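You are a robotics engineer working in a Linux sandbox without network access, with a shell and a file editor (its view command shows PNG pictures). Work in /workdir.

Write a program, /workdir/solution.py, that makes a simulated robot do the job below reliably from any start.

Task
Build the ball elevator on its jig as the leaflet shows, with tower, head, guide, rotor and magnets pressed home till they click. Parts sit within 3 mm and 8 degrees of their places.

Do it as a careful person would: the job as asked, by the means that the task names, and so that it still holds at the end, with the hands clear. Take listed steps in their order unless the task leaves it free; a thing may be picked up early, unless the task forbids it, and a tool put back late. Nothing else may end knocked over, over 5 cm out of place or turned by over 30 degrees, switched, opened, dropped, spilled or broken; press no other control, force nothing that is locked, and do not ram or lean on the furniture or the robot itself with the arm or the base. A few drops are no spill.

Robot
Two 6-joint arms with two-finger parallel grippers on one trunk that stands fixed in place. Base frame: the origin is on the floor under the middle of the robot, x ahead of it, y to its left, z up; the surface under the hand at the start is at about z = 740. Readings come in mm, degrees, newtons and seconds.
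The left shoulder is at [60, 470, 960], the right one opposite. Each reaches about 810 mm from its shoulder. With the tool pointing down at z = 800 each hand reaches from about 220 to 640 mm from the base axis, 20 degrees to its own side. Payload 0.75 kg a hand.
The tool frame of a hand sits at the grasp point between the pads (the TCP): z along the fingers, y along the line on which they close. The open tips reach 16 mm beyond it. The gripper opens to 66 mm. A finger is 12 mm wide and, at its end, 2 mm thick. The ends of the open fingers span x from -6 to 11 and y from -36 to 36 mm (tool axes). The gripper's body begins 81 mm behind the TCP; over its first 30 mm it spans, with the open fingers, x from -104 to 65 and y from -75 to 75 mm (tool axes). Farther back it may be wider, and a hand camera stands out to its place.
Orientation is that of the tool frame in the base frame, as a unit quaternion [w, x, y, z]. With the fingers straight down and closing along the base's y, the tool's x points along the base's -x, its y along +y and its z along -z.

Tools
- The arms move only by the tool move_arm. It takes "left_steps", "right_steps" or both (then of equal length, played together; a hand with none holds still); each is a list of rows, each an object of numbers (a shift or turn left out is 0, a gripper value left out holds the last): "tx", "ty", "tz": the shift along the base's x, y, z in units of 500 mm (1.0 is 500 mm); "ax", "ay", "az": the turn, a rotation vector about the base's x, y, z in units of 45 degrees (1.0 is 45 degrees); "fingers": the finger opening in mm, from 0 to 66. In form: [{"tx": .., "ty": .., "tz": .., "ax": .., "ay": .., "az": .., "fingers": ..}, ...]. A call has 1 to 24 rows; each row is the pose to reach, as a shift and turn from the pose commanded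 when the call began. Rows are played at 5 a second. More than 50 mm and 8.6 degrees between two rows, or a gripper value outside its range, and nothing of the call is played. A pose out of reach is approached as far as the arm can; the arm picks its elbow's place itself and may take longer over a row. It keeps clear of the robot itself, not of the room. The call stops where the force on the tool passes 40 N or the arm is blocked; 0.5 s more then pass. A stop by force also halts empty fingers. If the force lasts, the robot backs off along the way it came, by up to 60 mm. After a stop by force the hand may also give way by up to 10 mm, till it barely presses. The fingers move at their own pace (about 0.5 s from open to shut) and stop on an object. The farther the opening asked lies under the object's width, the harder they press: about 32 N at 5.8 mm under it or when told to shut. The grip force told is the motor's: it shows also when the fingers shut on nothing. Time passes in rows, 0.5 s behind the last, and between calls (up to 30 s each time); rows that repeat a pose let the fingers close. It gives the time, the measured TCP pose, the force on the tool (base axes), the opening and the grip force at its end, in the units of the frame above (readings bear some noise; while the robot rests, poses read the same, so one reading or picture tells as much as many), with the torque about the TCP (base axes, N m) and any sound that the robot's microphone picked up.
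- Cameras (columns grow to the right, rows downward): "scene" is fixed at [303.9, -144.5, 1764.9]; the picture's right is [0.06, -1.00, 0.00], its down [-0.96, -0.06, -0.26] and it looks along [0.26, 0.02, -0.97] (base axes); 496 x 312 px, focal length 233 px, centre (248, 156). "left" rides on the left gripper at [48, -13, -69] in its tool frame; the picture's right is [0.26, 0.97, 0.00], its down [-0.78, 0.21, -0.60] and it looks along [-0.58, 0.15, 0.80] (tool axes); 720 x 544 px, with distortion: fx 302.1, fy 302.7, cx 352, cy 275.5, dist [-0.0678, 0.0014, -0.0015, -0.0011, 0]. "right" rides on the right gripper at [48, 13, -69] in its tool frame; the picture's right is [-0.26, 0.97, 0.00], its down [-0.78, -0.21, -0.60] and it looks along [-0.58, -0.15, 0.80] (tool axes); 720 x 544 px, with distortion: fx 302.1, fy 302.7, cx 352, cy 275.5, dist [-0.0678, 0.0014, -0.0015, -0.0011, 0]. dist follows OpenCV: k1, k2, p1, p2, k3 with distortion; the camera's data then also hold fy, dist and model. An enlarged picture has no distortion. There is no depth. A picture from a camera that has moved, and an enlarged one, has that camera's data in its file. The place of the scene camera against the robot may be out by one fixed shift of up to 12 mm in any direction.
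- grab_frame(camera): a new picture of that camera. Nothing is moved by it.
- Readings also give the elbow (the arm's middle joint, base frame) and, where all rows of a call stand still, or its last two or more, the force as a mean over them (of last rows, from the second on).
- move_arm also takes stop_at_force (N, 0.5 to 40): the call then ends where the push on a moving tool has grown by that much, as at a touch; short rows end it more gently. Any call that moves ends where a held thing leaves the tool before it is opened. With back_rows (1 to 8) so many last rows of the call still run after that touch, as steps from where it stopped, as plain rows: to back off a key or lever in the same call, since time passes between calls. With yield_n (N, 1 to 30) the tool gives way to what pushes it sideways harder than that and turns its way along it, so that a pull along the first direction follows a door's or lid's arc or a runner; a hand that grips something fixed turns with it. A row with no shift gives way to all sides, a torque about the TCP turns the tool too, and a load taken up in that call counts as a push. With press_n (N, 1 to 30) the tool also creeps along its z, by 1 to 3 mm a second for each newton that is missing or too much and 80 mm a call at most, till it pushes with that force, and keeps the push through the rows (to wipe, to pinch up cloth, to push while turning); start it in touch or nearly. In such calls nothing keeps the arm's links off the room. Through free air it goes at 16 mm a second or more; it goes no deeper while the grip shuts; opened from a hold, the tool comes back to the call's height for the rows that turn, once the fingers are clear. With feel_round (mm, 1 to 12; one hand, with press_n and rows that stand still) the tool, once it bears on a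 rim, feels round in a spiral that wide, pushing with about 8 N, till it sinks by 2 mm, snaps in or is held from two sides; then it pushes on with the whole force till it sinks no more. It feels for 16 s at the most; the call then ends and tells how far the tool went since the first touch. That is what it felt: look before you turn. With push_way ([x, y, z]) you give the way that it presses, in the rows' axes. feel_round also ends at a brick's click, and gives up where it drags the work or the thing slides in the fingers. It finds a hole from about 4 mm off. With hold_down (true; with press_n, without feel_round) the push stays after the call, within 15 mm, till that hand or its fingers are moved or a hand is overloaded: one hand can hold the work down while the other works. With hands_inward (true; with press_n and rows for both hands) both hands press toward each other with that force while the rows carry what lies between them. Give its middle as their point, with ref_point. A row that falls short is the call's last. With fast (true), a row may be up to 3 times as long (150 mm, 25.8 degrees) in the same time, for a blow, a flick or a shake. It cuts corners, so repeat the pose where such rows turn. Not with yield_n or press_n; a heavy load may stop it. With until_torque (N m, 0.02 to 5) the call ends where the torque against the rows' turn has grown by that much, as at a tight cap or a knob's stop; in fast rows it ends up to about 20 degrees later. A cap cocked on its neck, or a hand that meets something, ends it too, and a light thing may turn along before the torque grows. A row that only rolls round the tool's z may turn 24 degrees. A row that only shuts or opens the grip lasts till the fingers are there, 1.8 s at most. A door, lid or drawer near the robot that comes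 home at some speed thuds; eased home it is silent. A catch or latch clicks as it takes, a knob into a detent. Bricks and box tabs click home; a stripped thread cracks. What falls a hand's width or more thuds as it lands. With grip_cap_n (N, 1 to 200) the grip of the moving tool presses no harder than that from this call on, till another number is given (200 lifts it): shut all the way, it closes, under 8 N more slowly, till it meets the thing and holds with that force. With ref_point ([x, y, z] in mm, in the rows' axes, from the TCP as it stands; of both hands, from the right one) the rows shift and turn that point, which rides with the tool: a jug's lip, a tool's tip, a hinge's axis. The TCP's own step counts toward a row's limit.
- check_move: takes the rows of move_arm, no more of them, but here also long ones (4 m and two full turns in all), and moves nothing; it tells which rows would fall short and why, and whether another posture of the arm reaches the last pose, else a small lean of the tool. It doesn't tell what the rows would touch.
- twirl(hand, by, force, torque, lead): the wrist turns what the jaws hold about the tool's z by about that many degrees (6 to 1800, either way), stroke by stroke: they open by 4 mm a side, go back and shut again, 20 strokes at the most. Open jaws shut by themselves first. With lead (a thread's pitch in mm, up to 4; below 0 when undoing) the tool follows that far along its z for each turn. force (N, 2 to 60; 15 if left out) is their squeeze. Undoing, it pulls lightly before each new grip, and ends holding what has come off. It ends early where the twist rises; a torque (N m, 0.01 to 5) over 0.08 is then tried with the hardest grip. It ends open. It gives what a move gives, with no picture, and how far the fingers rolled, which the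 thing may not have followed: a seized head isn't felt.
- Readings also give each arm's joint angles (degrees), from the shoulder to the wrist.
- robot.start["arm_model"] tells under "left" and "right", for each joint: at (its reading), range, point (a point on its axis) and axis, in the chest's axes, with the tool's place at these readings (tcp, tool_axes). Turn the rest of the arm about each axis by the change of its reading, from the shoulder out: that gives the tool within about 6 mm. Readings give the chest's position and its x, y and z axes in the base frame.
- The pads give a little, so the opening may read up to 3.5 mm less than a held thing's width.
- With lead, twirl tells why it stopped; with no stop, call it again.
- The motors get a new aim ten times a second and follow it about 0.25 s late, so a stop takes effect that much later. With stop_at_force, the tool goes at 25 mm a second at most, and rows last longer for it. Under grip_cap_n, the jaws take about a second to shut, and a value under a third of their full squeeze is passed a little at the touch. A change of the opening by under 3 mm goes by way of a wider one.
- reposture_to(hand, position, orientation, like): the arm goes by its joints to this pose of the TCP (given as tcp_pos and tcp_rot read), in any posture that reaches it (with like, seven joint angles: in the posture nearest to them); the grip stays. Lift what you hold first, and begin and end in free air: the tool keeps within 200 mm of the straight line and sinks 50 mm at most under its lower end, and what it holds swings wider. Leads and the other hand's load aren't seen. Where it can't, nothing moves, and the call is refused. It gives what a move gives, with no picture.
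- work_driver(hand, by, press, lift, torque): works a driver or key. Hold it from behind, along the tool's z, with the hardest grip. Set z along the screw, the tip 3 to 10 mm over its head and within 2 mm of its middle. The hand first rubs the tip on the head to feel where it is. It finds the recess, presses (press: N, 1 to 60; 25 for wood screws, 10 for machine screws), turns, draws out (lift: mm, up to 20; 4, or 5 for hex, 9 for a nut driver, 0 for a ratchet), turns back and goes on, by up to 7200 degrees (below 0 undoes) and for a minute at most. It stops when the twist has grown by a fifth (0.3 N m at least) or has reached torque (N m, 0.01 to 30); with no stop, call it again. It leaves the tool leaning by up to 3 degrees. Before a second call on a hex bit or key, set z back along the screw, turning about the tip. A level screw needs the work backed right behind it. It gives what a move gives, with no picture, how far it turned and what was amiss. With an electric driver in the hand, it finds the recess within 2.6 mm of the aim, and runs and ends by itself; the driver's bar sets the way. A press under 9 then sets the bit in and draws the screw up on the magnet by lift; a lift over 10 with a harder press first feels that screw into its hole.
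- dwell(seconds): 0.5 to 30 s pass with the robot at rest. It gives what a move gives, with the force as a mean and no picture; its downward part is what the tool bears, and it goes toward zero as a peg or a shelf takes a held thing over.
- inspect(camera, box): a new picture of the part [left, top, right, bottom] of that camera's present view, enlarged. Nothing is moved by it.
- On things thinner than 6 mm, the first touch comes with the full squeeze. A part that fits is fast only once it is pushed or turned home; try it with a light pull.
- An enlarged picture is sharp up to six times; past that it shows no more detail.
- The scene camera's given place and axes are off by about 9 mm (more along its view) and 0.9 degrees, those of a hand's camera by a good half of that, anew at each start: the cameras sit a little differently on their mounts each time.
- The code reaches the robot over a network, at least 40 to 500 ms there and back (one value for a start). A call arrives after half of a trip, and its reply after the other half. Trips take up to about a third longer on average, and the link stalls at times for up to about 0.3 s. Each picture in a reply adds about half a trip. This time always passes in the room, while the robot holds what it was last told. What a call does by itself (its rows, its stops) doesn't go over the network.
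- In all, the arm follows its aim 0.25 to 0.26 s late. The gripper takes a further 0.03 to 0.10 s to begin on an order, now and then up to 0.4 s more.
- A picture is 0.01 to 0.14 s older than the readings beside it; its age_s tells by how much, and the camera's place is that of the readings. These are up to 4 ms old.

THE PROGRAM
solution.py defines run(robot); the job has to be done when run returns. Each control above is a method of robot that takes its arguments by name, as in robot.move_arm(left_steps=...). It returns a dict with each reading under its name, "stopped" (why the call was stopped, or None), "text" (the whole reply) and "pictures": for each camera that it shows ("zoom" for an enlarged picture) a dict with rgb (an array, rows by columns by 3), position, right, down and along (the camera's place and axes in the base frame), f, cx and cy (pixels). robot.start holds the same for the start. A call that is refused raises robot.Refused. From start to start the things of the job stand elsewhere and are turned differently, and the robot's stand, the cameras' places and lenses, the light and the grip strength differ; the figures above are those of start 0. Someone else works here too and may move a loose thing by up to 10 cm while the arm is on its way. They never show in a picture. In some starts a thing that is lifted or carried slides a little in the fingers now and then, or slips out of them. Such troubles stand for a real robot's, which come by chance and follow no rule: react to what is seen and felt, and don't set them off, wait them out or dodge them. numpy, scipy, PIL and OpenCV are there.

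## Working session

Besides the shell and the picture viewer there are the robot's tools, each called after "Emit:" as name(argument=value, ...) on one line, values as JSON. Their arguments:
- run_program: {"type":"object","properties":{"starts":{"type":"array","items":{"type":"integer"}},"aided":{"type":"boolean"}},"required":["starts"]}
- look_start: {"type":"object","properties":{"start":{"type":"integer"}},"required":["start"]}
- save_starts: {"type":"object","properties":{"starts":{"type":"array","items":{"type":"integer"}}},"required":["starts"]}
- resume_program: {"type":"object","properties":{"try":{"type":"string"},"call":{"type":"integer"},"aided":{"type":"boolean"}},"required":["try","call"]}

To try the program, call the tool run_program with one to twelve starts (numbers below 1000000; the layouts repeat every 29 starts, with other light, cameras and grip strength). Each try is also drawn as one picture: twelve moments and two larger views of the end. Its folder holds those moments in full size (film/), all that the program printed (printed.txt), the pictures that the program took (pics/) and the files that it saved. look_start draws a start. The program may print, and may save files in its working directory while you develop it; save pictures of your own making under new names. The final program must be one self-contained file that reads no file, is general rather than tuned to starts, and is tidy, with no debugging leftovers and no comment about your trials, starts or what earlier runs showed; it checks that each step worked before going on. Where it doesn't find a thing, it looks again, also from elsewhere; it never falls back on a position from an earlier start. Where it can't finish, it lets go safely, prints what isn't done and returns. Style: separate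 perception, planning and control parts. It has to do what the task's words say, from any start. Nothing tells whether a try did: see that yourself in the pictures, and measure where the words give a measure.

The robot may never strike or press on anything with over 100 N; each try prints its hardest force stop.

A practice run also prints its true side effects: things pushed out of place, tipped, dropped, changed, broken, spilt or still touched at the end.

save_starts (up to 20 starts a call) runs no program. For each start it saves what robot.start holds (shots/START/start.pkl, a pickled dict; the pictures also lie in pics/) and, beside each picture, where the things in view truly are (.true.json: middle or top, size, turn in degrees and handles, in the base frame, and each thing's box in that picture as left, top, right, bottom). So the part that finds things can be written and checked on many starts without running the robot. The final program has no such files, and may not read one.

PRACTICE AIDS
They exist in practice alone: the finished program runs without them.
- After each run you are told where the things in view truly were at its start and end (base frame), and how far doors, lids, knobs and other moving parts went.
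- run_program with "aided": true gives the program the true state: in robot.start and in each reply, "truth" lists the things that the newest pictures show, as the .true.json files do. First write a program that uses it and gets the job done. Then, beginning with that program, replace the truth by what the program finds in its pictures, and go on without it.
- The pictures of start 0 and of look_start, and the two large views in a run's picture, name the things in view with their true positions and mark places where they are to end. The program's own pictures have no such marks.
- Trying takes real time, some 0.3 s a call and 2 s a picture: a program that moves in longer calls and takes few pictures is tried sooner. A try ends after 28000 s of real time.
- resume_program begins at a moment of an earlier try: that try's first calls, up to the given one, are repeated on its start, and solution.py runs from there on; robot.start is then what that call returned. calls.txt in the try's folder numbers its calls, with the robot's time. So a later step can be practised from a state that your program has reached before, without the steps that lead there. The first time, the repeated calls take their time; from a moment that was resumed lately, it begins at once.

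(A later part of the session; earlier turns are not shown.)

```bash
cd /workdir && ls . src tools exp runs && wc -l src/*.py
```

```text
.:
exp
pics
runs
shots
solution.py
src
start0
tmp
tools

exp:
e1.py
e2.py
e3.py
e4.py
e5.py
e6.py
e7.py
e8.py
kin.py
lib0.py
view.py

runs:
002_start0
003_start0
004_start0
005_start0
007_start0
008_start3
008_start5
008_start6
008_start8
009_start11
009_start15
009_start3
009_start5
010_start0
010_start1
010_start2
011_start0
012_start0
013_start0
014_start0

src:
00_head.py
10_geometry.py
15_kinematics.py
20_shapes.py
30_vision.py
35_map.py
50_space.py
60_control.py

tools:
bias.py
build.sh
bulk.py
calib.py
dev.py
finger.py
ident.py
layouts.py
measure.py
models.py
mont.py
params.json
truth.py
views.py
   13 src/00_head.py
  262 src/10_geometry.py
   77 src/15_kinematics.py
  116 src/20_shapes.py
  280 src/30_vision.py
  126 src/35_map.py
  191 src/50_space.py
  165 src/60_control.py
 1230 total
```

```bash
cd /workdir && cat src/00_head.py src/10_geometry.py src/15_kinematics.py src/20_shapes.py
```

```text
"""Builds the ball elevator on its jig with two soft arms and their hand cameras.

Lengths are in mm and angles in degrees. A pose is a 4 x 4 matrix.
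The file runs from geometry and shapes through perception and planning to control and the job itself.
"""
import itertools
from functools import cached_property, lru_cache

import cv2
import numpy as np
from scipy.spatial import ConvexHull, cKDTree
from scipy.spatial.transform import Rotation


# ======================================================================================================
# Geometry
# ======================================================================================================

X, Y, Z = np.eye(3)
RAD = np.pi / 180
norm = np.linalg.norm


def unit(v):
    v = np.asarray(v, float)
    return v / np.maximum(norm(v, axis=-1, keepdims=True), 1e-12)


def pose(position=(0, 0, 0), axes=None):
    T = np.eye(4)
    T[:3, 3] = position
    if axes is not None:
        T[:3, :3] = axes
    return T


def shift(x=0.0, y=0.0, z=0.0):
    return pose((x, y, z))


def turn(vector):
    """The pose turned by this rotation vector."""
    return pose(axes=cv2.Rodrigues(np.asarray(vector, float) * RAD)[0])


def turn_about(point, vector):
    return pose(point) @ turn(vector) @ pose(-np.asarray(point, float))


def turn_of(T):
    return Rotation.from_matrix(T[:3, :3]).as_rotvec(degrees=True)


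def turn_between(a, b):
    """The shortest rotation vector that takes direction a to direction b."""
    return unit(np.cross(a, b)) * angle_between(a, b)


def angle_between(a, b):
    return np.arccos(np.clip((unit(a) * unit(b)).sum(-1), -1, 1)) / RAD


def inverse(T):
    return np.linalg.inv(T)


def apply(T, points):
    return np.asarray(points, float) @ T[:3, :3].T + T[:3, 3]


def nudged(T, step):
    """T moved by a shift and a rotation vector given in its own axes."""
    return T @ pose(step[:3]) @ turn(step[3:])


def difference(A, B):
    """The step for which nudged(A, step) is B."""
    E = inverse(A) @ B
    return np.r_[E[:3, 3], turn_of(E)]


def gap(A, B):
    """Distance and angle between two poses."""
    step = difference(A, B)
    return norm(step[:3]), norm(step[3:])


def axes_from(z, y):
    """Axes with this z, and y as near to the given one as can be; works on stacks of vectors."""
    z, y = np.broadcast_arrays(unit(z), y)
    x = unit(np.cross(y, z))
    return np.stack([x, np.cross(z, x), z], -1)


def poses(positions, axes):
    positions, _ = np.broadcast_arrays(positions, axes[..., 0])
    T = np.zeros(positions.shape[:-1] + (4, 4))
    T[..., :3, :3], T[..., :3, 3], T[..., 3, 3] = axes, positions, 1
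    return T


def heading(azimuth, elevation=0.0):
    a, e = np.broadcast_arrays(np.multiply(azimuth, RAD), np.multiply(elevation, RAD))
    return np.stack([np.cos(a) * np.cos(e), np.sin(a) * np.cos(e), np.sin(e)], -1)


def carry_over(T):
    """The matrix that gives a small step of a frame as the step of frame T, which rides on it."""
    back = T[:3, :3].T
    M = np.zeros((6, 6))
    M[:3, :3] = M[3:, 3:] = back
    M[:3, 3:] = back @ np.cross(np.eye(3), T[:3, 3]).T * RAD
    return M


def box(x0, x1, y0, y1, z0, z1):
    return np.array(list(itertools.product((x0, x1), (y0, y1), (z0, z1))), float)


def prism(outline, low, high, axis=2):
    """The corners of a convex outline drawn out along an axis."""
    outline = np.asarray(outline, float)
    return np.vstack([np.insert(outline, axis, level, axis=1) for level in (low, high)])


def circle(radius, centre=(0, 0), sides=24):
    return centre + radius * (1 + 3.3 / sides ** 2) * heading(np.arange(sides) * 360 / sides)[:, :2]


def rounded(x0, x1, y0, y1, radius):
    corners = [(x1 - radius, y1 - radius), (x0 + radius, y1 - radius),
               (x0 + radius, y0 + radius), (x1 - radius, y0 + radius)]
    return np.vstack([c + radius * heading(90 * k + np.linspace(0, 90, 5))[:, :2] for k, c in enumerate(corners)])


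def mirrored(half):
    """An outline from its half at positive y."""
    return np.vstack([half, np.multiply(half, (1, -1))])


def planes_of(corners):
    planes = ConvexHull(corners).equations
    alike = np.abs(planes[:, None] - planes[None]).max(-1) < 1e-4
    return planes[alike.argmax(1) == np.arange(len(planes))]


def clipped(corners, plane):
    """The part of a convex piece behind a plane, or None."""
    height = corners @ plane[:3] + plane[3]
    if height.min() > -1e-3:
        return None
    low, high = height < -1e-6, height > 1e-6
    share = (height[low][:, None] / (height[low][:, None] - height[high]))[..., None]
    crossings = corners[low][:, None] * (1 - share) + corners[high] * share
    points = np.vstack([corners[~high], crossings.reshape(-1, 3)])
    return points[ConvexHull(points).vertices]


def carved(pieces, *holes):
    """Convex pieces that fill the given ones less the convex holes."""
    for hole in holes:
        kept, planes = [], planes_of(hole)
        for piece in pieces:
            rest, outside = piece, []
            for plane in planes:
                outside.append(clipped(rest, -plane))
                rest = clipped(rest, plane)
                if rest is None:
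                    break
            kept += [piece] if rest is None else [part for part in outside if part is not None]
        pieces = kept
    return pieces


class Shape:
    """A solid made of convex pieces, with points along its edges and over its surface."""

    def __init__(self, pieces, colour="plain", spacing=1.0):
        self.pieces, self.colour, self.spacing = [np.asarray(p, float) for p in pieces], colour, spacing
        planes = [planes_of(p) for p in self.pieces]
        self.planes = np.vstack(planes).astype(np.float32)
        ends = np.cumsum([len(p) for p in planes])
        self.spans = [slice(a, b) for a, b in zip(np.r_[0, ends], ends)]
        corners = np.vstack(self.pieces)
        self.corners = corners[ConvexHull(corners).vertices]
        self.low, self.high = corners.min(0), corners.max(0)
        self.centre = (self.low + self.high) / 2
        self.radius = norm(corners - self.centre, axis=1).max()

    def heights(self, points):
        return self.planes[:, :3] @ np.asarray(points, np.float32).T + self.planes[:, 3:]

    def distance(self, points):
        """A lower bound of each point's distance; negative inside."""
        heights = self.heights(points)
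        return np.min([heights[span].max(0) for span in self.spans], 0)

    def blocks(self, starts, ends, margin):
        """Which of the straight lines pass through the solid, grown by the margin."""
        a = self.heights(starts) - np.float32(margin)
        rate = self.heights(np.atleast_2d(ends)) - np.float32(margin) - a
        falling = rate < 0
        crossing = -a / np.where(falling, rate - np.float32(1e-9), rate + np.float32(1e-9))
        enter, leave = np.where(falling, crossing, np.float32(0)), np.where(falling, np.float32(1), crossing)
        hit = np.zeros(len(starts), bool)
        for span in self.spans:
            hit |= enter[span].max(0, initial=0) < leave[span].min(0, initial=1)
        return hit

    @cached_property
    def edges(self):
        """Points on the edges, their directions, the normals of the two faces, and the inner angles."""
        points, ways, faces = [], [], []
        for piece in self.pieces:
            hull = ConvexHull(piece)
            normals = hull.equations[:, :3]
            for i, k in zip(*np.nonzero(hull.neighbors > np.arange(len(normals))[:, None])):
                if normals[i] @ normals[hull.neighbors[i, k]] < 0.9999:
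                    a, b = piece[np.delete(hull.simplices[i], k)]
                    count = max(1, round(norm(b - a) / self.spacing))
                    points.append(a + np.outer((np.arange(count) + 0.5) / count, b - a))
                    ways += [b - a] * count
                    faces += [normals[i]] * count
        points, ways, first = np.vstack(points), unit(ways), np.array(faces)
        pairs = cKDTree(points).query_pairs(0.55 * self.spacing, output_type="ndarray").T
        twice = (np.abs((ways[pairs[0]] * ways[pairs[1]]).sum(1)) > 0.9999) & \
                (norm(np.cross(points[pairs[0]] - points[pairs[1]], ways[pairs[0]]), axis=1) < 0.01)
        points, ways, first = (np.delete(a, pairs[1][twice], 0) for a in (points, ways, first))
        second = np.cross(ways, first)

        def around(angle):
            angle = np.reshape(angle, (-1, 1)) * RAD
            return first * np.cos(angle) + second * np.sin(angle)

        def solid(angle):
            return self.distance(points + 0.05 * around(angle)) < 1e-4

        def border(angle, entering):
            for step in 30 / 2 ** np.arange(1, 7):
                angle = np.where(solid(angle + step) == entering, angle, angle + step)
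            return angle

        inside = np.stack([solid(a) for a in range(7, 367, 30)], 1)
        enters, leaves = ~inside & np.roll(inside, -1, 1), inside & ~np.roll(inside, -1, 1)
        begin, end = border(7.0 + 30 * enters.argmax(1), True), border(7.0 + 30 * leaves.argmax(1), False)
        inner = (end - begin) % 360
        real = (enters.sum(1) == 1) & (np.abs(inner - 180) > 4)
        return tuple(a[real] for a in (points, ways, around(begin - 90), around(end + 90), inner))

    @cached_property
    def skin(self):
        """A few dozen points spread over the solid's edges."""
        points = np.vstack([self.corners, self.edges[0]])
        chosen, distance = [], norm(points - self.centre, axis=1)
        for _ in range(48):
            chosen.append(points[distance.argmax()])
            distance = np.minimum(distance, norm(points - chosen[-1], axis=1))
        return np.array(chosen)

    def outline(self, eye, most=400):
        """The edge points seen from the eye: places, directions, the way outwards, and whether on the rim."""
        points, ways, first, second, inner = self.edges
        sight = eye - points
        faces_a, faces_b = (sight * first).sum(1) > 0, (sight * second).sum(1) > 0
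        hiding = (faces_a != faces_b) & (inner < 180)
        index = np.flatnonzero(hiding | faces_a & faces_b & (np.abs(inner - 180) > 32))
        index = index[::1 + len(index) // (2 * most)]
        index = index[~self.blocks(points[index], eye, -0.02)]
        outwards = unit(np.cross(ways[index], sight[index]))
        outwards *= np.sign((outwards * (first[index] + second[index])).sum(1))[:, None]
        rim = hiding[index]
        beside = points[index][rim] + 0.3 * outwards[rim]
        rim[rim] = ~self.blocks(beside, beside + 2 * self.radius * unit(beside - eye), 0)
        return points[index], ways[index], outwards, rim


# ======================================================================================================
# The arms' kinematics (six joints; all functions work on stacks of postures)
# ======================================================================================================

HANDS = ("left", "right")
SIDE = {"left": 1.0, "right": -1.0}
UPPER_ARM, UPPER_BEND, FOREARM, WRIST_TO_TCP = 305.85, 11.227, 300.0, 199.75
JOINT_LOW = np.array([-40, -60, 36, -168, 12, -168.0])
JOINT_HIGH = np.array([95, 66, 150, 168, 116, 168.0])


def other_hand(hand):
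    return HANDS[1 - HANDS.index(hand)]


def spin(axis, angles):
    """Rotation matrices about one of the three axes."""
    c, s = np.cos(angles * RAD), np.sin(angles * RAD)
    i, j = (axis + 1) % 3, (axis + 2) % 3
    R = np.zeros(np.shape(angles) + (3, 3))
    R[..., axis, axis], R[..., i, i], R[..., j, j], R[..., i, j], R[..., j, i] = 1, c, c, -s, s
    return R


class Chain:
    """The links of one arm."""

    TOOL = np.array([[0, 0, 1.0], [0, 1, 0], [-1, 0, 0]])

    def __init__(self, hand, shoulder):
        self.shoulder = np.asarray(shoulder, float)
        self.signs = np.where([1, 0, 0, 1, 0, 1], -SIDE[hand], 1)

    def links(self, q):
        """The tool's pose, and each joint's place and axis."""
        q = np.moveaxis(np.asarray(q, float) * self.signs, -1, 0)
        waist = spin(2, q[0])
        elbow = self.shoulder + UPPER_ARM * (waist @ spin(1, q[1] + UPPER_BEND))[..., 2]
        forearm = waist @ spin(1, q[1] + q[2] - 90) @ spin(0, q[3])
        wrist = elbow + FOREARM * forearm[..., 0]
        hand = forearm @ spin(1, q[4]) @ spin(0, q[5])
        shoulder = np.broadcast_to(self.shoulder, elbow.shape)
        places = np.stack([shoulder, shoulder, elbow, wrist, wrist, wrist], -2)
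        axes = np.stack([waist[..., 2], waist[..., 1], waist[..., 1], forearm[..., 0], forearm[..., 1], hand[..., 0]], -2)
        return poses(wrist + WRIST_TO_TCP * hand[..., 0], hand @ self.TOOL), places, axes * self.signs[:, None]

    def tool(self, q):
        return self.links(q)[0]

    def rates(self, q):
        """The tool's step, in its own axes, for one degree of each joint."""
        T, places, axes = self.links(q)
        return np.hstack([np.cross(axes, T[:3, 3] - places) @ T[:3, :3] * RAD, axes @ T[:3, :3]]).T

    def posture(self, T):
        """The joint angles that give the tool this pose; out of reach, the elbow comes out straight."""
        wrist = T[..., :3, 3] - WRIST_TO_TCP * T[..., :3, 2] - self.shoulder
        span = norm(wrist, axis=-1)
        lean = np.arctan2(np.hypot(wrist[..., 0], wrist[..., 1]), wrist[..., 2]) / RAD
        rise, drop = (np.arccos(np.clip((a * a + span * span - b * b) / (2 * a * span), -1, 1)) / RAD
                      for a, b in ((UPPER_ARM, FOREARM), (FOREARM, UPPER_ARM)))
        waist, shoulder = np.arctan2(wrist[..., 1], wrist[..., 0]) / RAD, lean - rise - UPPER_BEND
        M = np.swapaxes(spin(2, waist) @ spin(1, lean + drop - 90), -1, -2) @ T[..., :3, :3] @ self.TOOL.T
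        roll, twist = np.arctan2(M[..., 1, 0], -M[..., 2, 0]), np.arctan2(M[..., 0, 1], M[..., 0, 2])
        bend = np.arccos(np.clip(M[..., 0, 0], -1, 1))
        return np.stack([waist, shoulder, lean + drop - shoulder, roll / RAD, bend / RAD, twist / RAD], -1) * self.signs

    def loads(self, q):
        """About the torque (N m) that the arm's own weight puts on each joint."""
        T, places, axes = self.links(q)
        shoulder, elbow, wrist = places[..., 1, :], places[..., 2, :], places[..., 3, :]
        masses = [(0.8, 0.3 * shoulder + 0.7 * elbow, 2), (0.75, 0.4 * elbow + 0.6 * wrist, 3),
                  (1.0, T[..., :3, :] @ [-18, 0, -115, 1], 6)]
        return sum(mass * 9.81e-3 * np.cross(at[..., None, :] - places, axes)[..., 2] * (np.arange(6) < joints)
                   for mass, at, joints in masses)


# ======================================================================================================
# The kit and the fingers (a part's front is its -x, its top its +z, as it sits in the elevator)
# ======================================================================================================

TABLE = 740.0
TRAY_FLOOR = 4.0
ROTOR_ARM = 48.0


def tenon(outline, depth, chamfer):
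    outline = np.asarray(outline, float)
    return np.vstack([prism(outline, chamfer - depth, 0),
                      prism(outline - chamfer * np.sign(outline - outline.mean(0)), -depth, 0)])


def oblong(x0, x1, y0, y1):
    return list(itertools.product((x0, x1), (y0, y1)))


def jig_shape():
    pocket = mirrored([(-45.55, 14.2), (-30.25, 29.5), (40.3, 29.5), (45.55, 24.2)])
    return Shape(carved([prism(rounded(-75, 75, -55, 55, 7.5), 2.5, 14)], prism(pocket, 9, 20)), "blue", 2.0)


def foot_shape():
    body = prism(mirrored([(-45, 14), (-30, 29), (40, 29), (45, 24)]), 1.45, 14)
    socket = prism(mirrored([(11.3, 14.3), (31.8, 10.2)]), 5.1, 20)
    ramp = prism([(-22.15, 12.5), (8.3, 10.15), (8.3, 20), (-22.15, 20)], -16.25, -1.75, 0)
    groove = np.vstack([prism(circle(8, (0, 19.75)), -45.1, -45.1, 0), prism(circle(8, (0, 18.5)), -16, -16, 0)])
    return Shape(carved([body], socket, ramp, groove), "plain", 1.3)


def tower_shape():
    arch = np.vstack([circle(6.9, (0, 29.35)), [(-6.9, 5.65), (6.9, 5.65)]])
    body = carved([prism(rounded(-14.52, 14.52, -21, 21, 1.4), 0, 62.3)],
                  box(-20, 20, -8.27, 8.27, 54.3, 80), box(-11.87, 20, -10.27, 10.27, 54.3, 80),
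                  box(8.97, 12.23, -13.25, 13.25, 42.5, 80), box(8.97, 20, -8, 8, 42.5, 80),
                  box(-11.25, 5.25, 13.1, 18.15, 54.5, 80), box(-8.72, 2.72, -18.15, -13.1, 54.5, 80),
                  prism(arch, -20, 20, 0))
    return Shape(body + [tenon(mirrored([(-10, 14), (10, 10.05)]), 9.3, 1.15)])


def head_shape():
    waist = box(-11.45, 11.45, -13.15, 13.5, 28.6, 28.6)
    legs = carved([np.vstack([box(-11.45, 11.45, -21, 21, 0, 11.9), waist])], box(-20, 20, -10.5, 10.5, -1, 8.4))
    top = carved([np.vstack([waist, box(-21.45, 15.05, -16.05, 24.1, 47, 56.8)])],
                 prism(mirrored([(-17.28, 4.28), (-0.76, 3.02)]) + (0, 15.6), 48.6, 80),
                 prism(circle(8.23, (0, 62.36)), -40, 40, 0))
    tenons = [tenon(oblong(-8, 8, 13.35, 17.9), 8, 0.95), tenon(oblong(-5.45, 5.45, -17.9, -13.35), 8, 0.95)]
    return Shape(legs + top + tenons)


def cover_shape():
    plate = np.vstack([box(0, 2.65, -12.95, 12.95, 0.9, 34), box(0.9, 1.75, -11.9, 11.9, 0, 0)])
    return Shape([plate, box(0, 9.4, -12.95, 12.95, 23.45, 34)], "green", 0.8)


def guide_shape():
    outer = [(-12.5, 3.93), (-19.95, 0.61), (-25.06, -4.96), (-28.73, -12.54), (-30.79, -20.41), (-31.17, -26.75)]
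    inner = [(-12.5, -5.5), (-14.02, -7.97), (-17.07, -9.35), (-19.68, -14.08), (-24.6, -23.57), (-26.24, -28.49)]
    wall = [prism(outer[i:i + 2] + inner[i:i + 2], 0, 13.2) for i in range(5)]
    peg = tenon(mirrored([(-8.1, 3.97), (8.1, 2.83)]), 8.1, 1.0)
    return Shape(wall + [box(-13.15, 10, -7.45, 5.85, 0, 13.2), peg], "green", 0.8)


def motor_shape():
    can = prism(circle(10.26), 13.77, 30.64, 0)
    can = clipped(clipped(can, np.array([0, 0, 1, -8.08])), np.array([0, 0, -1, -8.08]))
    cap = prism(oblong(-6.35, 6.35, -8.2, 8.2) + oblong(-10.04, 10.04, -3.1, 3.1), 30.64, 34, 0)
    plates = [prism(rounded(-8.2, 8.2, -8.2, 8.2, 0.8), x, x + 1.08, 0) for x in (0, 6.15, 12.69)]
    shaft = np.vstack([prism(circle(2.05), -9.8, 0, 0), prism(circle(1.0), -10.5, 0, 0)])
    pieces = [can, cap, shaft, prism(circle(4.14), -1.02, 0, 0), box(0, 13.77, -7.3, 7.3, -6.4, 6.4)] + plates
    return Shape([0.98 * piece for piece in pieces], "plain", 0.8)


def rotor_shape():
    """The rotor lies on its back, with the knob along +z."""
    ring = carved([prism(circle(8, (ROTOR_ARM, 0)), 0, 9.6)], prism(circle(5.24, (ROTOR_ARM, 0)), 2.95, 20))
    arm = ring + [box(0, ROTOR_ARM - 6, -4.98, 4.98, 0, 9.6)]
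    arms = [apply(turn(Z * angle), piece) for angle in (0, 120, 240) for piece in arm]
    return Shape(arms + [prism(circle(11.1), 0, 9.6), prism(circle(7.93), 9.6, 22.7)], "green", 1.2)


def tray_shape(holders):
    rim = carved([prism(rounded(-110, 110, -110, 110, 6), 0, 10)], prism(rounded(-107, 107, -107, 107, 3), 4, 20))
    return Shape(rim + holders, "plain", 3.0)


RINGS = [(-80.7 + 39 * k, 71.7) for k in range(3)]
SHAPES = {
    "jig": jig_shape(), "foot": foot_shape(), "tower": tower_shape(), "cover": cover_shape(),
    "motor": motor_shape(), "head": head_shape(), "guide": guide_shape(), "rotor": rotor_shape(),
    "magnet": Shape([prism(circle(5), 0, 15)], "plain", 0.8),
    "leaflet": Shape([prism([(-96, 0), (96, 0), (0, 265)], -210, 210, 1)], "plain", 6.0),
    "dark tray": tray_shape([box(57, 69, 37, 73, 4, 19)]),
    "white tray": tray_shape([prism(rounded(27, 92, 38, 90, 3), 4, 13)] + [prism(circle(8.1, c, 12), 4, 8) for c in RINGS]),
}

FINGER_END = np.vstack([box(-2.4, 7.4, -0.4, 1.2, 15.5, 15.5), box(-18, 17, 3.7, 20, -30, -30)])
FINGER_BACK = [np.vstack([box(-16, 15.5, 3.2, 17.5, -24, -24), box(-24, 27, 4, 26, -42, -50), box(-21, 20, 5, 26, -58, -58)]),
               box(-21, 19, 0, 24, -81, -56)]
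HAND_BODY = Shape([box(-20, 16, -74, 74, -103, -78), box(-28, 26, -28, 28, -230, -100), box(-110, -28, -22, 22, -138, -96),
                   box(16, 70, -26, 26, -100, -68)], "black")
PAD = np.array([2.5, 0, 14.5])


@lru_cache(maxsize=32)
def finger_shape(opening, whole=True):
    """Both fingers in the tool frame; without their back parts, they keep only the edges that are exact."""
    pieces = [FINGER_END] + FINGER_BACK * whole
    shape = Shape([(piece + Y * opening / 2) * (1, side, 1) for piece in pieces for side in (1, -1)], "black", 0.7)
    if not whole:
        shape.edges = tuple(a[shape.edges[0][:, 2] > -18] for a in shape.edges)
    return shape
```

```bash
cd /workdir && cat src/30_vision.py src/35_map.py
```

```text
# ======================================================================================================
# Perception: fitting shapes to the edges in pictures
# ======================================================================================================

class Body:
    """Something with a pose, and mostly a shape. One that is mounted on another moves with it."""

    def __init__(self, T, shape=None, on=None):
        self.local, self.shape, self.on = np.array(T, float), shape, on

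    @property
    def T(self):
        return self.local if self.on is None else self.on.T @ self.local

    @property
    def centre(self):
        return apply(self.T, self.shape.centre)

    def chain(self):
        return [self] + ([] if self.on is None else self.on.chain())

    def distance(self, points):
        return self.shape.distance(apply(inverse(self.T), points))

    def hides(self, points, eye, margin):
        back = inverse(self.T)
        points, eye = apply(back, points), apply(back, eye)
        off_line = norm(np.cross(unit(points - eye), self.shape.centre - eye), axis=1)
        hidden = off_line < self.shape.radius + margin
        if hidden.any():
            hidden[hidden] = self.shape.blocks(points[hidden], eye, margin)
        return hidden


class View:
    """A picture without distortion, and the camera (a Body: x right, y down, z along) that took it."""

    def __init__(self, picture, camera, limb=None, reading=None, screens=()):
        """The limb carried the camera and read these joint angles; the screens are the robot's parts in the way."""
        self.rgb, self.f, self.camera = np.ascontiguousarray(picture["rgb"]), float(picture["f"]), camera
        self.limb, self.reading, self.screens = limb, reading, list(screens)
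        self.middle = np.array([picture["cx"], picture["cy"]], float) - 0.5
        self.size = np.array(self.rgb.shape[1::-1])
        self.layers = {}

    @property
    def eye(self):
        return self.camera.T[:3, 3]

    def project(self, points):
        local = apply(inverse(self.camera.T), points)
        return self.middle + self.f * local[..., :2] / np.maximum(local[..., 2:], 1.0)

    def shows(self, pixels, border=3):
        return ((pixels > border) & (pixels < self.size - 1 - border)).all(-1)

    def rays(self, pixels):
        flat = (np.asarray(pixels, float) - self.middle) / self.f
        return unit(np.insert(flat, 2, 1, axis=-1)) @ self.camera.T[:3, :3].T

    def on_level(self, pixels, z):
        rays = self.rays(pixels)
        return self.eye + rays * (z - self.eye[2]) / np.minimum(rays[..., 2:], -0.02)

    def tint(self, colour):
        """How surely each pixel has this colour, from 0 to 1."""
        r, g, b = cv2.split(cv2.GaussianBlur(self.rgb, (0, 0), 0.7).astype(np.float32))
        if colour == "green":
            return np.clip((g - np.maximum(r, b) - 4) / (g + 15) * 3.2 - 0.2, 0, 1)
        if colour == "blue":
            return np.clip(np.minimum((b - r - 3) / (b + 15) * 4 - 1.0, (b - g) / (b + 15) * 8 - 0.4), 0, 1)
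        return np.clip(np.minimum((np.minimum(r, 1.3 * g) - b - 4) / (r + 15) * 4 - 0.8, (r - g + 6) / 8), 0, 1)

    def slopes(self, level):
        """The colour gradients along the columns and rows, in the picture made 2 ** level times smaller."""
        if level not in self.layers:
            image = self.rgb
            for _ in range(level):
                image = cv2.pyrDown(image)
            image = cv2.GaussianBlur(image.astype(np.float32), (0, 0), 0.6 if level else 0.9)
            self.layers[level] = [cv2.Sobel(image, -1, *order, scale=0.125) for order in ((1, 0), (0, 1))]
        return self.layers[level]

    def forget(self):
        self.layers = {}


def sample(image, pixels):
    pixels = np.asarray(pixels, np.float32)
    return cv2.remap(image, pixels[..., 0], pixels[..., 1], cv2.INTER_LINEAR, borderMode=cv2.BORDER_REPLICATE)


HUES = {"green": np.float32([-0.6, 1, -0.4]), "blue": np.float32([-1, 0.25, 0.55]),
        "black": np.float32([-0.33, -0.33, -0.33])}


class Trace:
    """The edges of one body as one view should show them, and the edges that it does show nearby."""

    def __init__(self, view, body, others=(), most=400):
        self.view, self.body = view, body
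        T, eye = body.T, view.eye
        points, ways, outwards, rim = body.shape.outline(apply(inverse(T), eye), most)
        world = apply(T, points)
        self.whole = len(points)
        seen = view.shows(view.project(world)) & (np.abs((unit(world - eye) * (ways @ T[:3, :3].T)).sum(1)) < 0.97)
        for other in view.screens + list(others):
            if other is not body and seen.any():
                margin = 0.8 if other.shape.colour == "black" else -0.05
                seen[seen] = ~other.hides(world[seen] + unit(eye - world[seen]) * 0.4, eye, margin)
        self.points, self.rim, world = points[seen], rim[seen], world[seen]
        self.pixels = view.project(world)
        along = unit(view.project(world + 0.1 * ways[seen] @ T[:3, :3].T) - self.pixels)
        self.normals = along[:, ::-1] * (1, -1)
        out = view.project(world + 0.1 * outwards[seen] @ T[:3, :3].T) - self.pixels
        self.normals *= np.where((self.normals * out).sum(1) < 0, -1, 1)[:, None]
        self.scale = view.f / max(20.0, (body.centre - eye) @ view.camera.T[:3, 2])

    def __len__(self):
        return len(self.points)

    def search(self, reach):
        """Finds the three clearest edges within reach (pixels) across each point."""
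        level = int(np.clip(np.ceil(np.log2(reach / 12)), 0, 3))
        steps = np.arange(-np.ceil(reach / 2 ** level) - 1, np.ceil(reach / 2 ** level) + 2)
        lines = self.pixels[:, None] / 2 ** level + steps[:, None] * self.normals[:, None]
        aside = self.normals[:, None, ::-1] * (1.5, -1.5)
        gx, gy = ((sample(g, lines - aside) + sample(g, lines + aside)) / 2 for g in self.view.slopes(level))
        nx, ny = np.float32(self.normals).T[:, :, None, None]
        across, along = gx * nx + gy * ny, gx * ny - gy * nx
        strength = np.sqrt(np.einsum("ijk,ijk->ij", across, across) / 3)
        askew = np.sqrt(np.einsum("ijk,ijk->ij", along, along) / 3)
        trust = np.ones(len(self))
        hue = HUES.get(self.body.shape.colour)
        if hue is not None:
            strength[self.rim] = np.maximum(-across[self.rim] @ hue, 0)
            askew[self.rim] = np.abs(along[self.rim] @ hue)
            trust[~self.rim] = 0.6
        left, here, right = strength[:, :-2], strength[:, 1:-1], strength[:, 2:]
        clear = np.maximum(here - 1.5 * askew[:, 1:-1] - 0.5, 0) * (here >= left) * (here > right)
        best = np.argsort(-clear, axis=1)[:, :3]
        left, here, right, clear = (np.take_along_axis(a, best, 1) for a in (left, here, right, clear))
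        offsets = (steps[best + 1] + 0.5 * (right - left) / np.maximum(2 * here - left - right, 1e-3)) * 2 ** level
        self.found = (self.pixels * self.normals).sum(1)[:, None] + np.where(clear > 0, offsets, 0)
        halo = (np.abs(best - best[:, :1]) < 5) & (here < 0.25 * here[:, :1])
        self.clarity = clear / (clear + 2.5) * ~halo
        self.trust = trust

    def misses(self, tolerance):
        """For each point the way (pixels) to the edge that suits it best, and how far that edge is believed."""
        now = (self.view.project(apply(self.body.T, self.points)) * self.normals).sum(1)
        misses = self.found - now[:, None]
        belief = self.clarity * np.maximum(1 - (misses / tolerance) ** 2, 0) ** 2
        best = np.arange(len(self)), belief.argmax(1)
        return misses[best], belief[best]

    def weights(self, reach, share):
        """The misses and their weights in a fit that searched so far (mm) and admits that share of it."""
        miss, belief = self.misses(max(2.0, share * reach * self.scale))
        noise = 0.35 ** 2 + (max(0.05, 0.08 * reach) * self.scale) ** 2
        return miss, belief * self.trust / noise * min(1.0, 40 / len(self))

    def rates(self, body):
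        """How fast each point crosses its edge, in pixels, as that body is nudged with it."""
        camera, world = self.view.camera.T, apply(self.body.T, self.points)
        local = apply(inverse(camera), world)
        depth = np.maximum(local[:, 2:], 1.0)
        inward = (self.normals * local[:, :2]).sum(1, keepdims=True) / depth
        T = body.T
        rate = np.hstack([self.normals, -inward]) * self.view.f / depth @ camera[:3, :3].T @ T[:3, :3]
        return np.hstack([rate, np.cross(apply(inverse(T), world), rate) * RAD])

    def support(self, rim_only=False):
        """The share of the points that lie on an edge of the picture."""
        if len(self) < 8:
            return 0.0
        _, belief = self.misses(max(2.0, 0.45 * self.scale))
        weights = self.rim + 0.0 if rim_only else np.where(self.rim, 1.0, self.trust ** 3)
        return float(np.minimum(2.5 * belief, 1) @ weights / max(weights.sum(), 1))


class Tie:
    """What is known beforehand: a body's pose relative to another (or to the base frame), and how surely."""

    def __init__(self, body, spread, to=None, T=None, axes=None):
        """The spread is (mm, degrees), or six such numbers along and about the axes of a pose riding on the body."""
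        self.body, self.to = body, to
        self.T = self.now() if T is None else T
        spread = np.repeat(spread, 3) if len(spread) == 2 else np.asarray(spread)
        self.weights = np.diag(1.0 / spread) @ (np.eye(6) if axes is None else carry_over(axes))

    def now(self):
        return self.body.T if self.to is None else inverse(self.to.T) @ self.body.T

    def rows(self, free):
        J = np.zeros((6, 6 * len(free)))
        for i, body in enumerate(free):
            sign = (body in self.body.chain()) - (self.to is not None and body in self.to.chain())
            if sign:
                J[:, 6 * i:6 * i + 6] = sign * carry_over(inverse(body.T) @ self.body.T)
        return self.weights @ J, self.weights @ difference(self.now(), self.T)


def fit(pairs, free, ties, reaches, others=(), most=400):
    """Moves the free bodies (cameras too) till the bodies' edges lie on those of the views that they are paired with.

    Each reach (mm) is one round of searching for edges. Gives the last traces and the covariance of the free bodies.
    """
    traces, H = [], np.eye(6 * len(free))
    for reach in reaches:
        traces = [Trace(view, body, others, most) for view, body in pairs]
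        used = [trace for trace in traces if len(trace) >= 8]
        for trace in used:
            trace.search(max(3.0, reach * trace.scale))
        for share in (1.3, 0.9, 0.6, 0.45):
            H, pull = 1e-6 * np.eye(6 * len(free)), np.zeros(6 * len(free))
            for tie in ties:
                J, miss = tie.rows(free)
                H, pull = H + J.T @ J, pull + J.T @ miss
            for trace in used:
                miss, weights = trace.weights(reach, share)
                J = np.zeros((len(trace), 6 * len(free)))
                for i, body in enumerate(free):
                    sign = (body in trace.body.chain()) - (body in trace.view.camera.chain())
                    if sign:
                        J[:, 6 * i:6 * i + 6] = sign * trace.rates(body)
                weighted = J.T * weights
                H, pull = H + weighted @ J, pull + weighted @ miss
            for body, step in zip(free, np.linalg.solve(H, pull).reshape(-1, 6)):
                body.local = nudged(body.local, step)
    return traces, np.linalg.inv(H)


class Matcher:
    """Slides outlines over a view to find where they fit best, roughly but from far off."""

    BINS = 8

    def __init__(self, view, colour, cell):
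        """The cell is the size, in pixels, of the steps of the search."""
        self.view, self.cell, self.signed = view, max(1.0, cell), colour in ("green", "blue")
        image = -80 * view.tint(colour) if self.signed else view.rgb
        image = cv2.resize(image, None, fx=1 / self.cell, fy=1 / self.cell, interpolation=cv2.INTER_AREA)
        image = cv2.GaussianBlur(np.float32(image), (0, 0), 0.7)
        gx, gy = (np.atleast_3d(cv2.Sobel(image, -1, *order, scale=0.125)) for order in ((1, 0), (0, 1)))
        channel = (gx * gx + gy * gy).argmax(-1)[..., None]
        size, angle = cv2.cartToPolar(*(np.take_along_axis(g, channel, -1)[..., 0] for g in (gx, gy)))
        size = np.maximum(size - 0.7, 0)
        size, self.maps = size / (size + 3), []
        for k in range(self.BINS * (1 + self.signed)):
            match = np.cos(angle - np.float32(k * np.pi / self.BINS))
            match = np.maximum(match, 0) if self.signed else match
            for _ in range(3):
                match *= match
            match *= size
            self.maps.append(0.4 * match + 0.6 * cv2.dilate(match, np.ones((3, 3), np.uint8)))
        self.maps, self.pad = np.array(self.maps), 0

    def slide(self, body, reach, others=()):
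        """The best score of the body's outline within reach (mm) across the line of sight, and its pose there."""
        trace = Trace(self.view, body, others, most=70)
        keep = trace.rim if self.signed else np.ones(len(trace), bool)
        if keep.sum() < 8:
            return 0.0, body.T
        span = int(reach * trace.scale / self.cell) + 1
        if span >= self.pad:
            more = span + 2 - self.pad
            self.maps, self.pad = np.pad(self.maps, ((0, 0), (more, more), (more, more))), span + 2
        cells = np.rint((trace.pixels[keep] + 0.5) / self.cell - 0.5).astype(int) + self.pad - span
        angles = np.arctan2(trace.normals[keep, 1], trace.normals[keep, 0])
        bins = np.rint(angles / np.pi * self.BINS).astype(int) % len(self.maps)
        total = np.zeros((2 * span + 1, 2 * span + 1), np.float32)
        for k, (u, v) in zip(bins, cells):
            total += self.maps[k, v:v + 2 * span + 1, u:u + 2 * span + 1]
        _, best, _, place = cv2.minMaxLoc(cv2.GaussianBlur(total, (0, 0), 0.6))
        eye, centre = self.view.eye, body.centre
        ray = self.view.rays(self.view.project(centre) + (np.array(place) - span) * self.cell)
        return best / keep.sum(), pose(eye + ray * norm(centre - eye) - centre) @ body.T


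# ======================================================================================================
# Perception: how the arms truly stand, and where the things are
# ======================================================================================================

class Limb(Chain):
    """An arm with what is known of its errors: joint offsets, give under its own weight, and its camera's seat."""

    SPREAD = np.r_[[3.0] * 6, 0.001, 0.05, 0.08, 0.2, 0.2, 0.001, 4, 4, 7, 0.4, 0.4, 0.4]

    def __init__(self, hand, shoulder):
        super().__init__(hand, shoulder)
        self.hand, self.told_mount, self.errors = hand, np.eye(4), np.zeros(18)

    @property
    def mount(self):
        return nudged(self.told_mount, self.errors[12:])

    def true(self, reading):
        return reading + self.errors[:6] + self.errors[6:12] * self.loads(reading)

    def reading(self, q):
        return q - self.errors[:6] - self.errors[6:12] * self.loads(q - self.errors[:6])

    def camera(self, reading):
        return self.tool(self.true(reading)) @ self.mount

    def camera_rates(self, reading):
        """The camera's step, in its own axes, for one unit of each error."""
        joints = carry_over(self.mount) @ self.rates(self.true(reading))
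        return np.hstack([joints, joints * self.loads(reading), np.eye(6)])

    def room(self, q):
        """How far (degrees) each posture stays from the nearest joint limit."""
        reading = q - self.errors[:6]
        return np.minimum(reading - JOINT_LOW, JOINT_HIGH - reading).min(-1)


class Thing(Body):
    """A part of the kit, or something that stands near it."""

    def __init__(self, kind, T, on=None):
        super().__init__(T, SHAPES[kind], on)
        self.kind = kind


def level_tie(body, across, height, tilt, yaw):
    """A tie to the body's present pose whose spreads are given in level axes about its centre."""
    return Tie(body, (across, across, height, tilt, tilt, yaw), axes=pose(body.shape.centre, body.T[:3, :3].T))


class Map:
    """Estimates the arms' errors and the things' poses together, from sightings by the hand cameras."""

    CAMERA_NOISE = np.diag(np.repeat([0.3, 0.1], 3) ** 2)

    def __init__(self, limbs):
        self.limbs, self.things, self.sightings = list(limbs), [], []
        self.covariance = np.diag(np.tile(Limb.SPREAD, 2) ** 2)
        self.expected = {limb: limb.errors.copy() for limb in self.limbs}

    def span(self, item):
        if item in self.limbs:
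            return np.arange(18) + 18 * self.limbs.index(item)
        return np.arange(6) + 36 + 6 * self.things.index(item)

    def seat_camera(self, limb, mount, covariance):
        limb.errors[12:] = self.expected[limb][12:] = difference(limb.told_mount, mount)
        span = self.span(limb)[12:]
        self.covariance[np.ix_(span, span)] = covariance + np.diag(np.repeat([0.15, 0.05], 3) ** 2)

    def add(self, thing, flat=True):
        """Takes in a thing; one that lies flat keeps the height and tilt that it comes with."""
        self.things.append(thing)
        self.expected[thing], self.covariance = thing.T, np.pad(self.covariance, (0, 6))
        self.loosen(thing, *((100, 0.2, 0.15, 30) if flat else (100, 6, 20, 30)))

    def loosen(self, thing, *spreads):
        """Allows for the thing having moved by about these spreads (as for level_tie)."""
        weights, span = level_tie(thing, *spreads).weights, self.span(thing)
        self.covariance[np.ix_(span, span)] += inverse(weights.T @ weights)

    def drop(self, thing):
        if thing in self.things:
            span = self.span(thing)
            self.covariance = np.delete(np.delete(self.covariance, span, 0), span, 1)
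            self.things.remove(thing)
            self.sightings = [s for s in self.sightings if s[2] is not thing]

    def note(self, view, thing, T, traces):
        """Notes that the view showed the thing at pose T, by these traces."""
        relative, at = inverse(view.camera.T) @ T, Body(T)
        information = 1e-4 * np.eye(6)
        for trace in traces:
            if len(trace) >= 8:
                J = trace.rates(at)
                information += J.T * trace.weights(0.6, 0.5)[1] @ J
        carried = carry_over(relative)
        depth = np.r_[0.004 * (thing.shape.centre - inverse(relative)[:3, 3]), 0, 0, 0]
        noise = carried @ self.CAMERA_NOISE @ carried.T + np.outer(depth, depth)
        noise += np.diag(np.repeat([0.1, 10 / thing.shape.radius], 3) ** 2)
        self.sightings.append((view.limb, view.reading, thing, relative, inverse(inverse(information) + noise)))

    def solve(self, keep_open=False):
        """Brings everything into line with the sightings; unless they are kept open, they are then folded in."""
        prior = inverse(self.covariance)
        for leniency in (1e4, 300, 40, 40):
            H = prior.copy()
            pull = prior @ np.concatenate([self.expected[limb] - limb.errors for limb in self.limbs]
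                                          + [difference(thing.T, self.expected[thing]) for thing in self.things])
            for limb, reading, thing, relative, information in self.sightings:
                miss = difference(thing.T, limb.camera(reading) @ relative)
                J = np.hstack([-carry_over(relative) @ limb.camera_rates(reading), np.eye(6)])
                weighted = J.T @ information / (1 + miss @ information @ miss / leniency)
                span = np.r_[self.span(limb), self.span(thing)]
                H[np.ix_(span, span)] += weighted @ J
                pull[span] += weighted @ miss
            step = np.linalg.solve(H, pull)
            for limb in self.limbs:
                limb.errors = limb.errors + step[self.span(limb)]
            for thing in self.things:
                thing.local = nudged(thing.local, step[self.span(thing)])
        if not keep_open:
            self.covariance, self.sightings = inverse(H), []
            self.expected = {limb: limb.errors for limb in self.limbs} | {thing: thing.T for thing in self.things}
```

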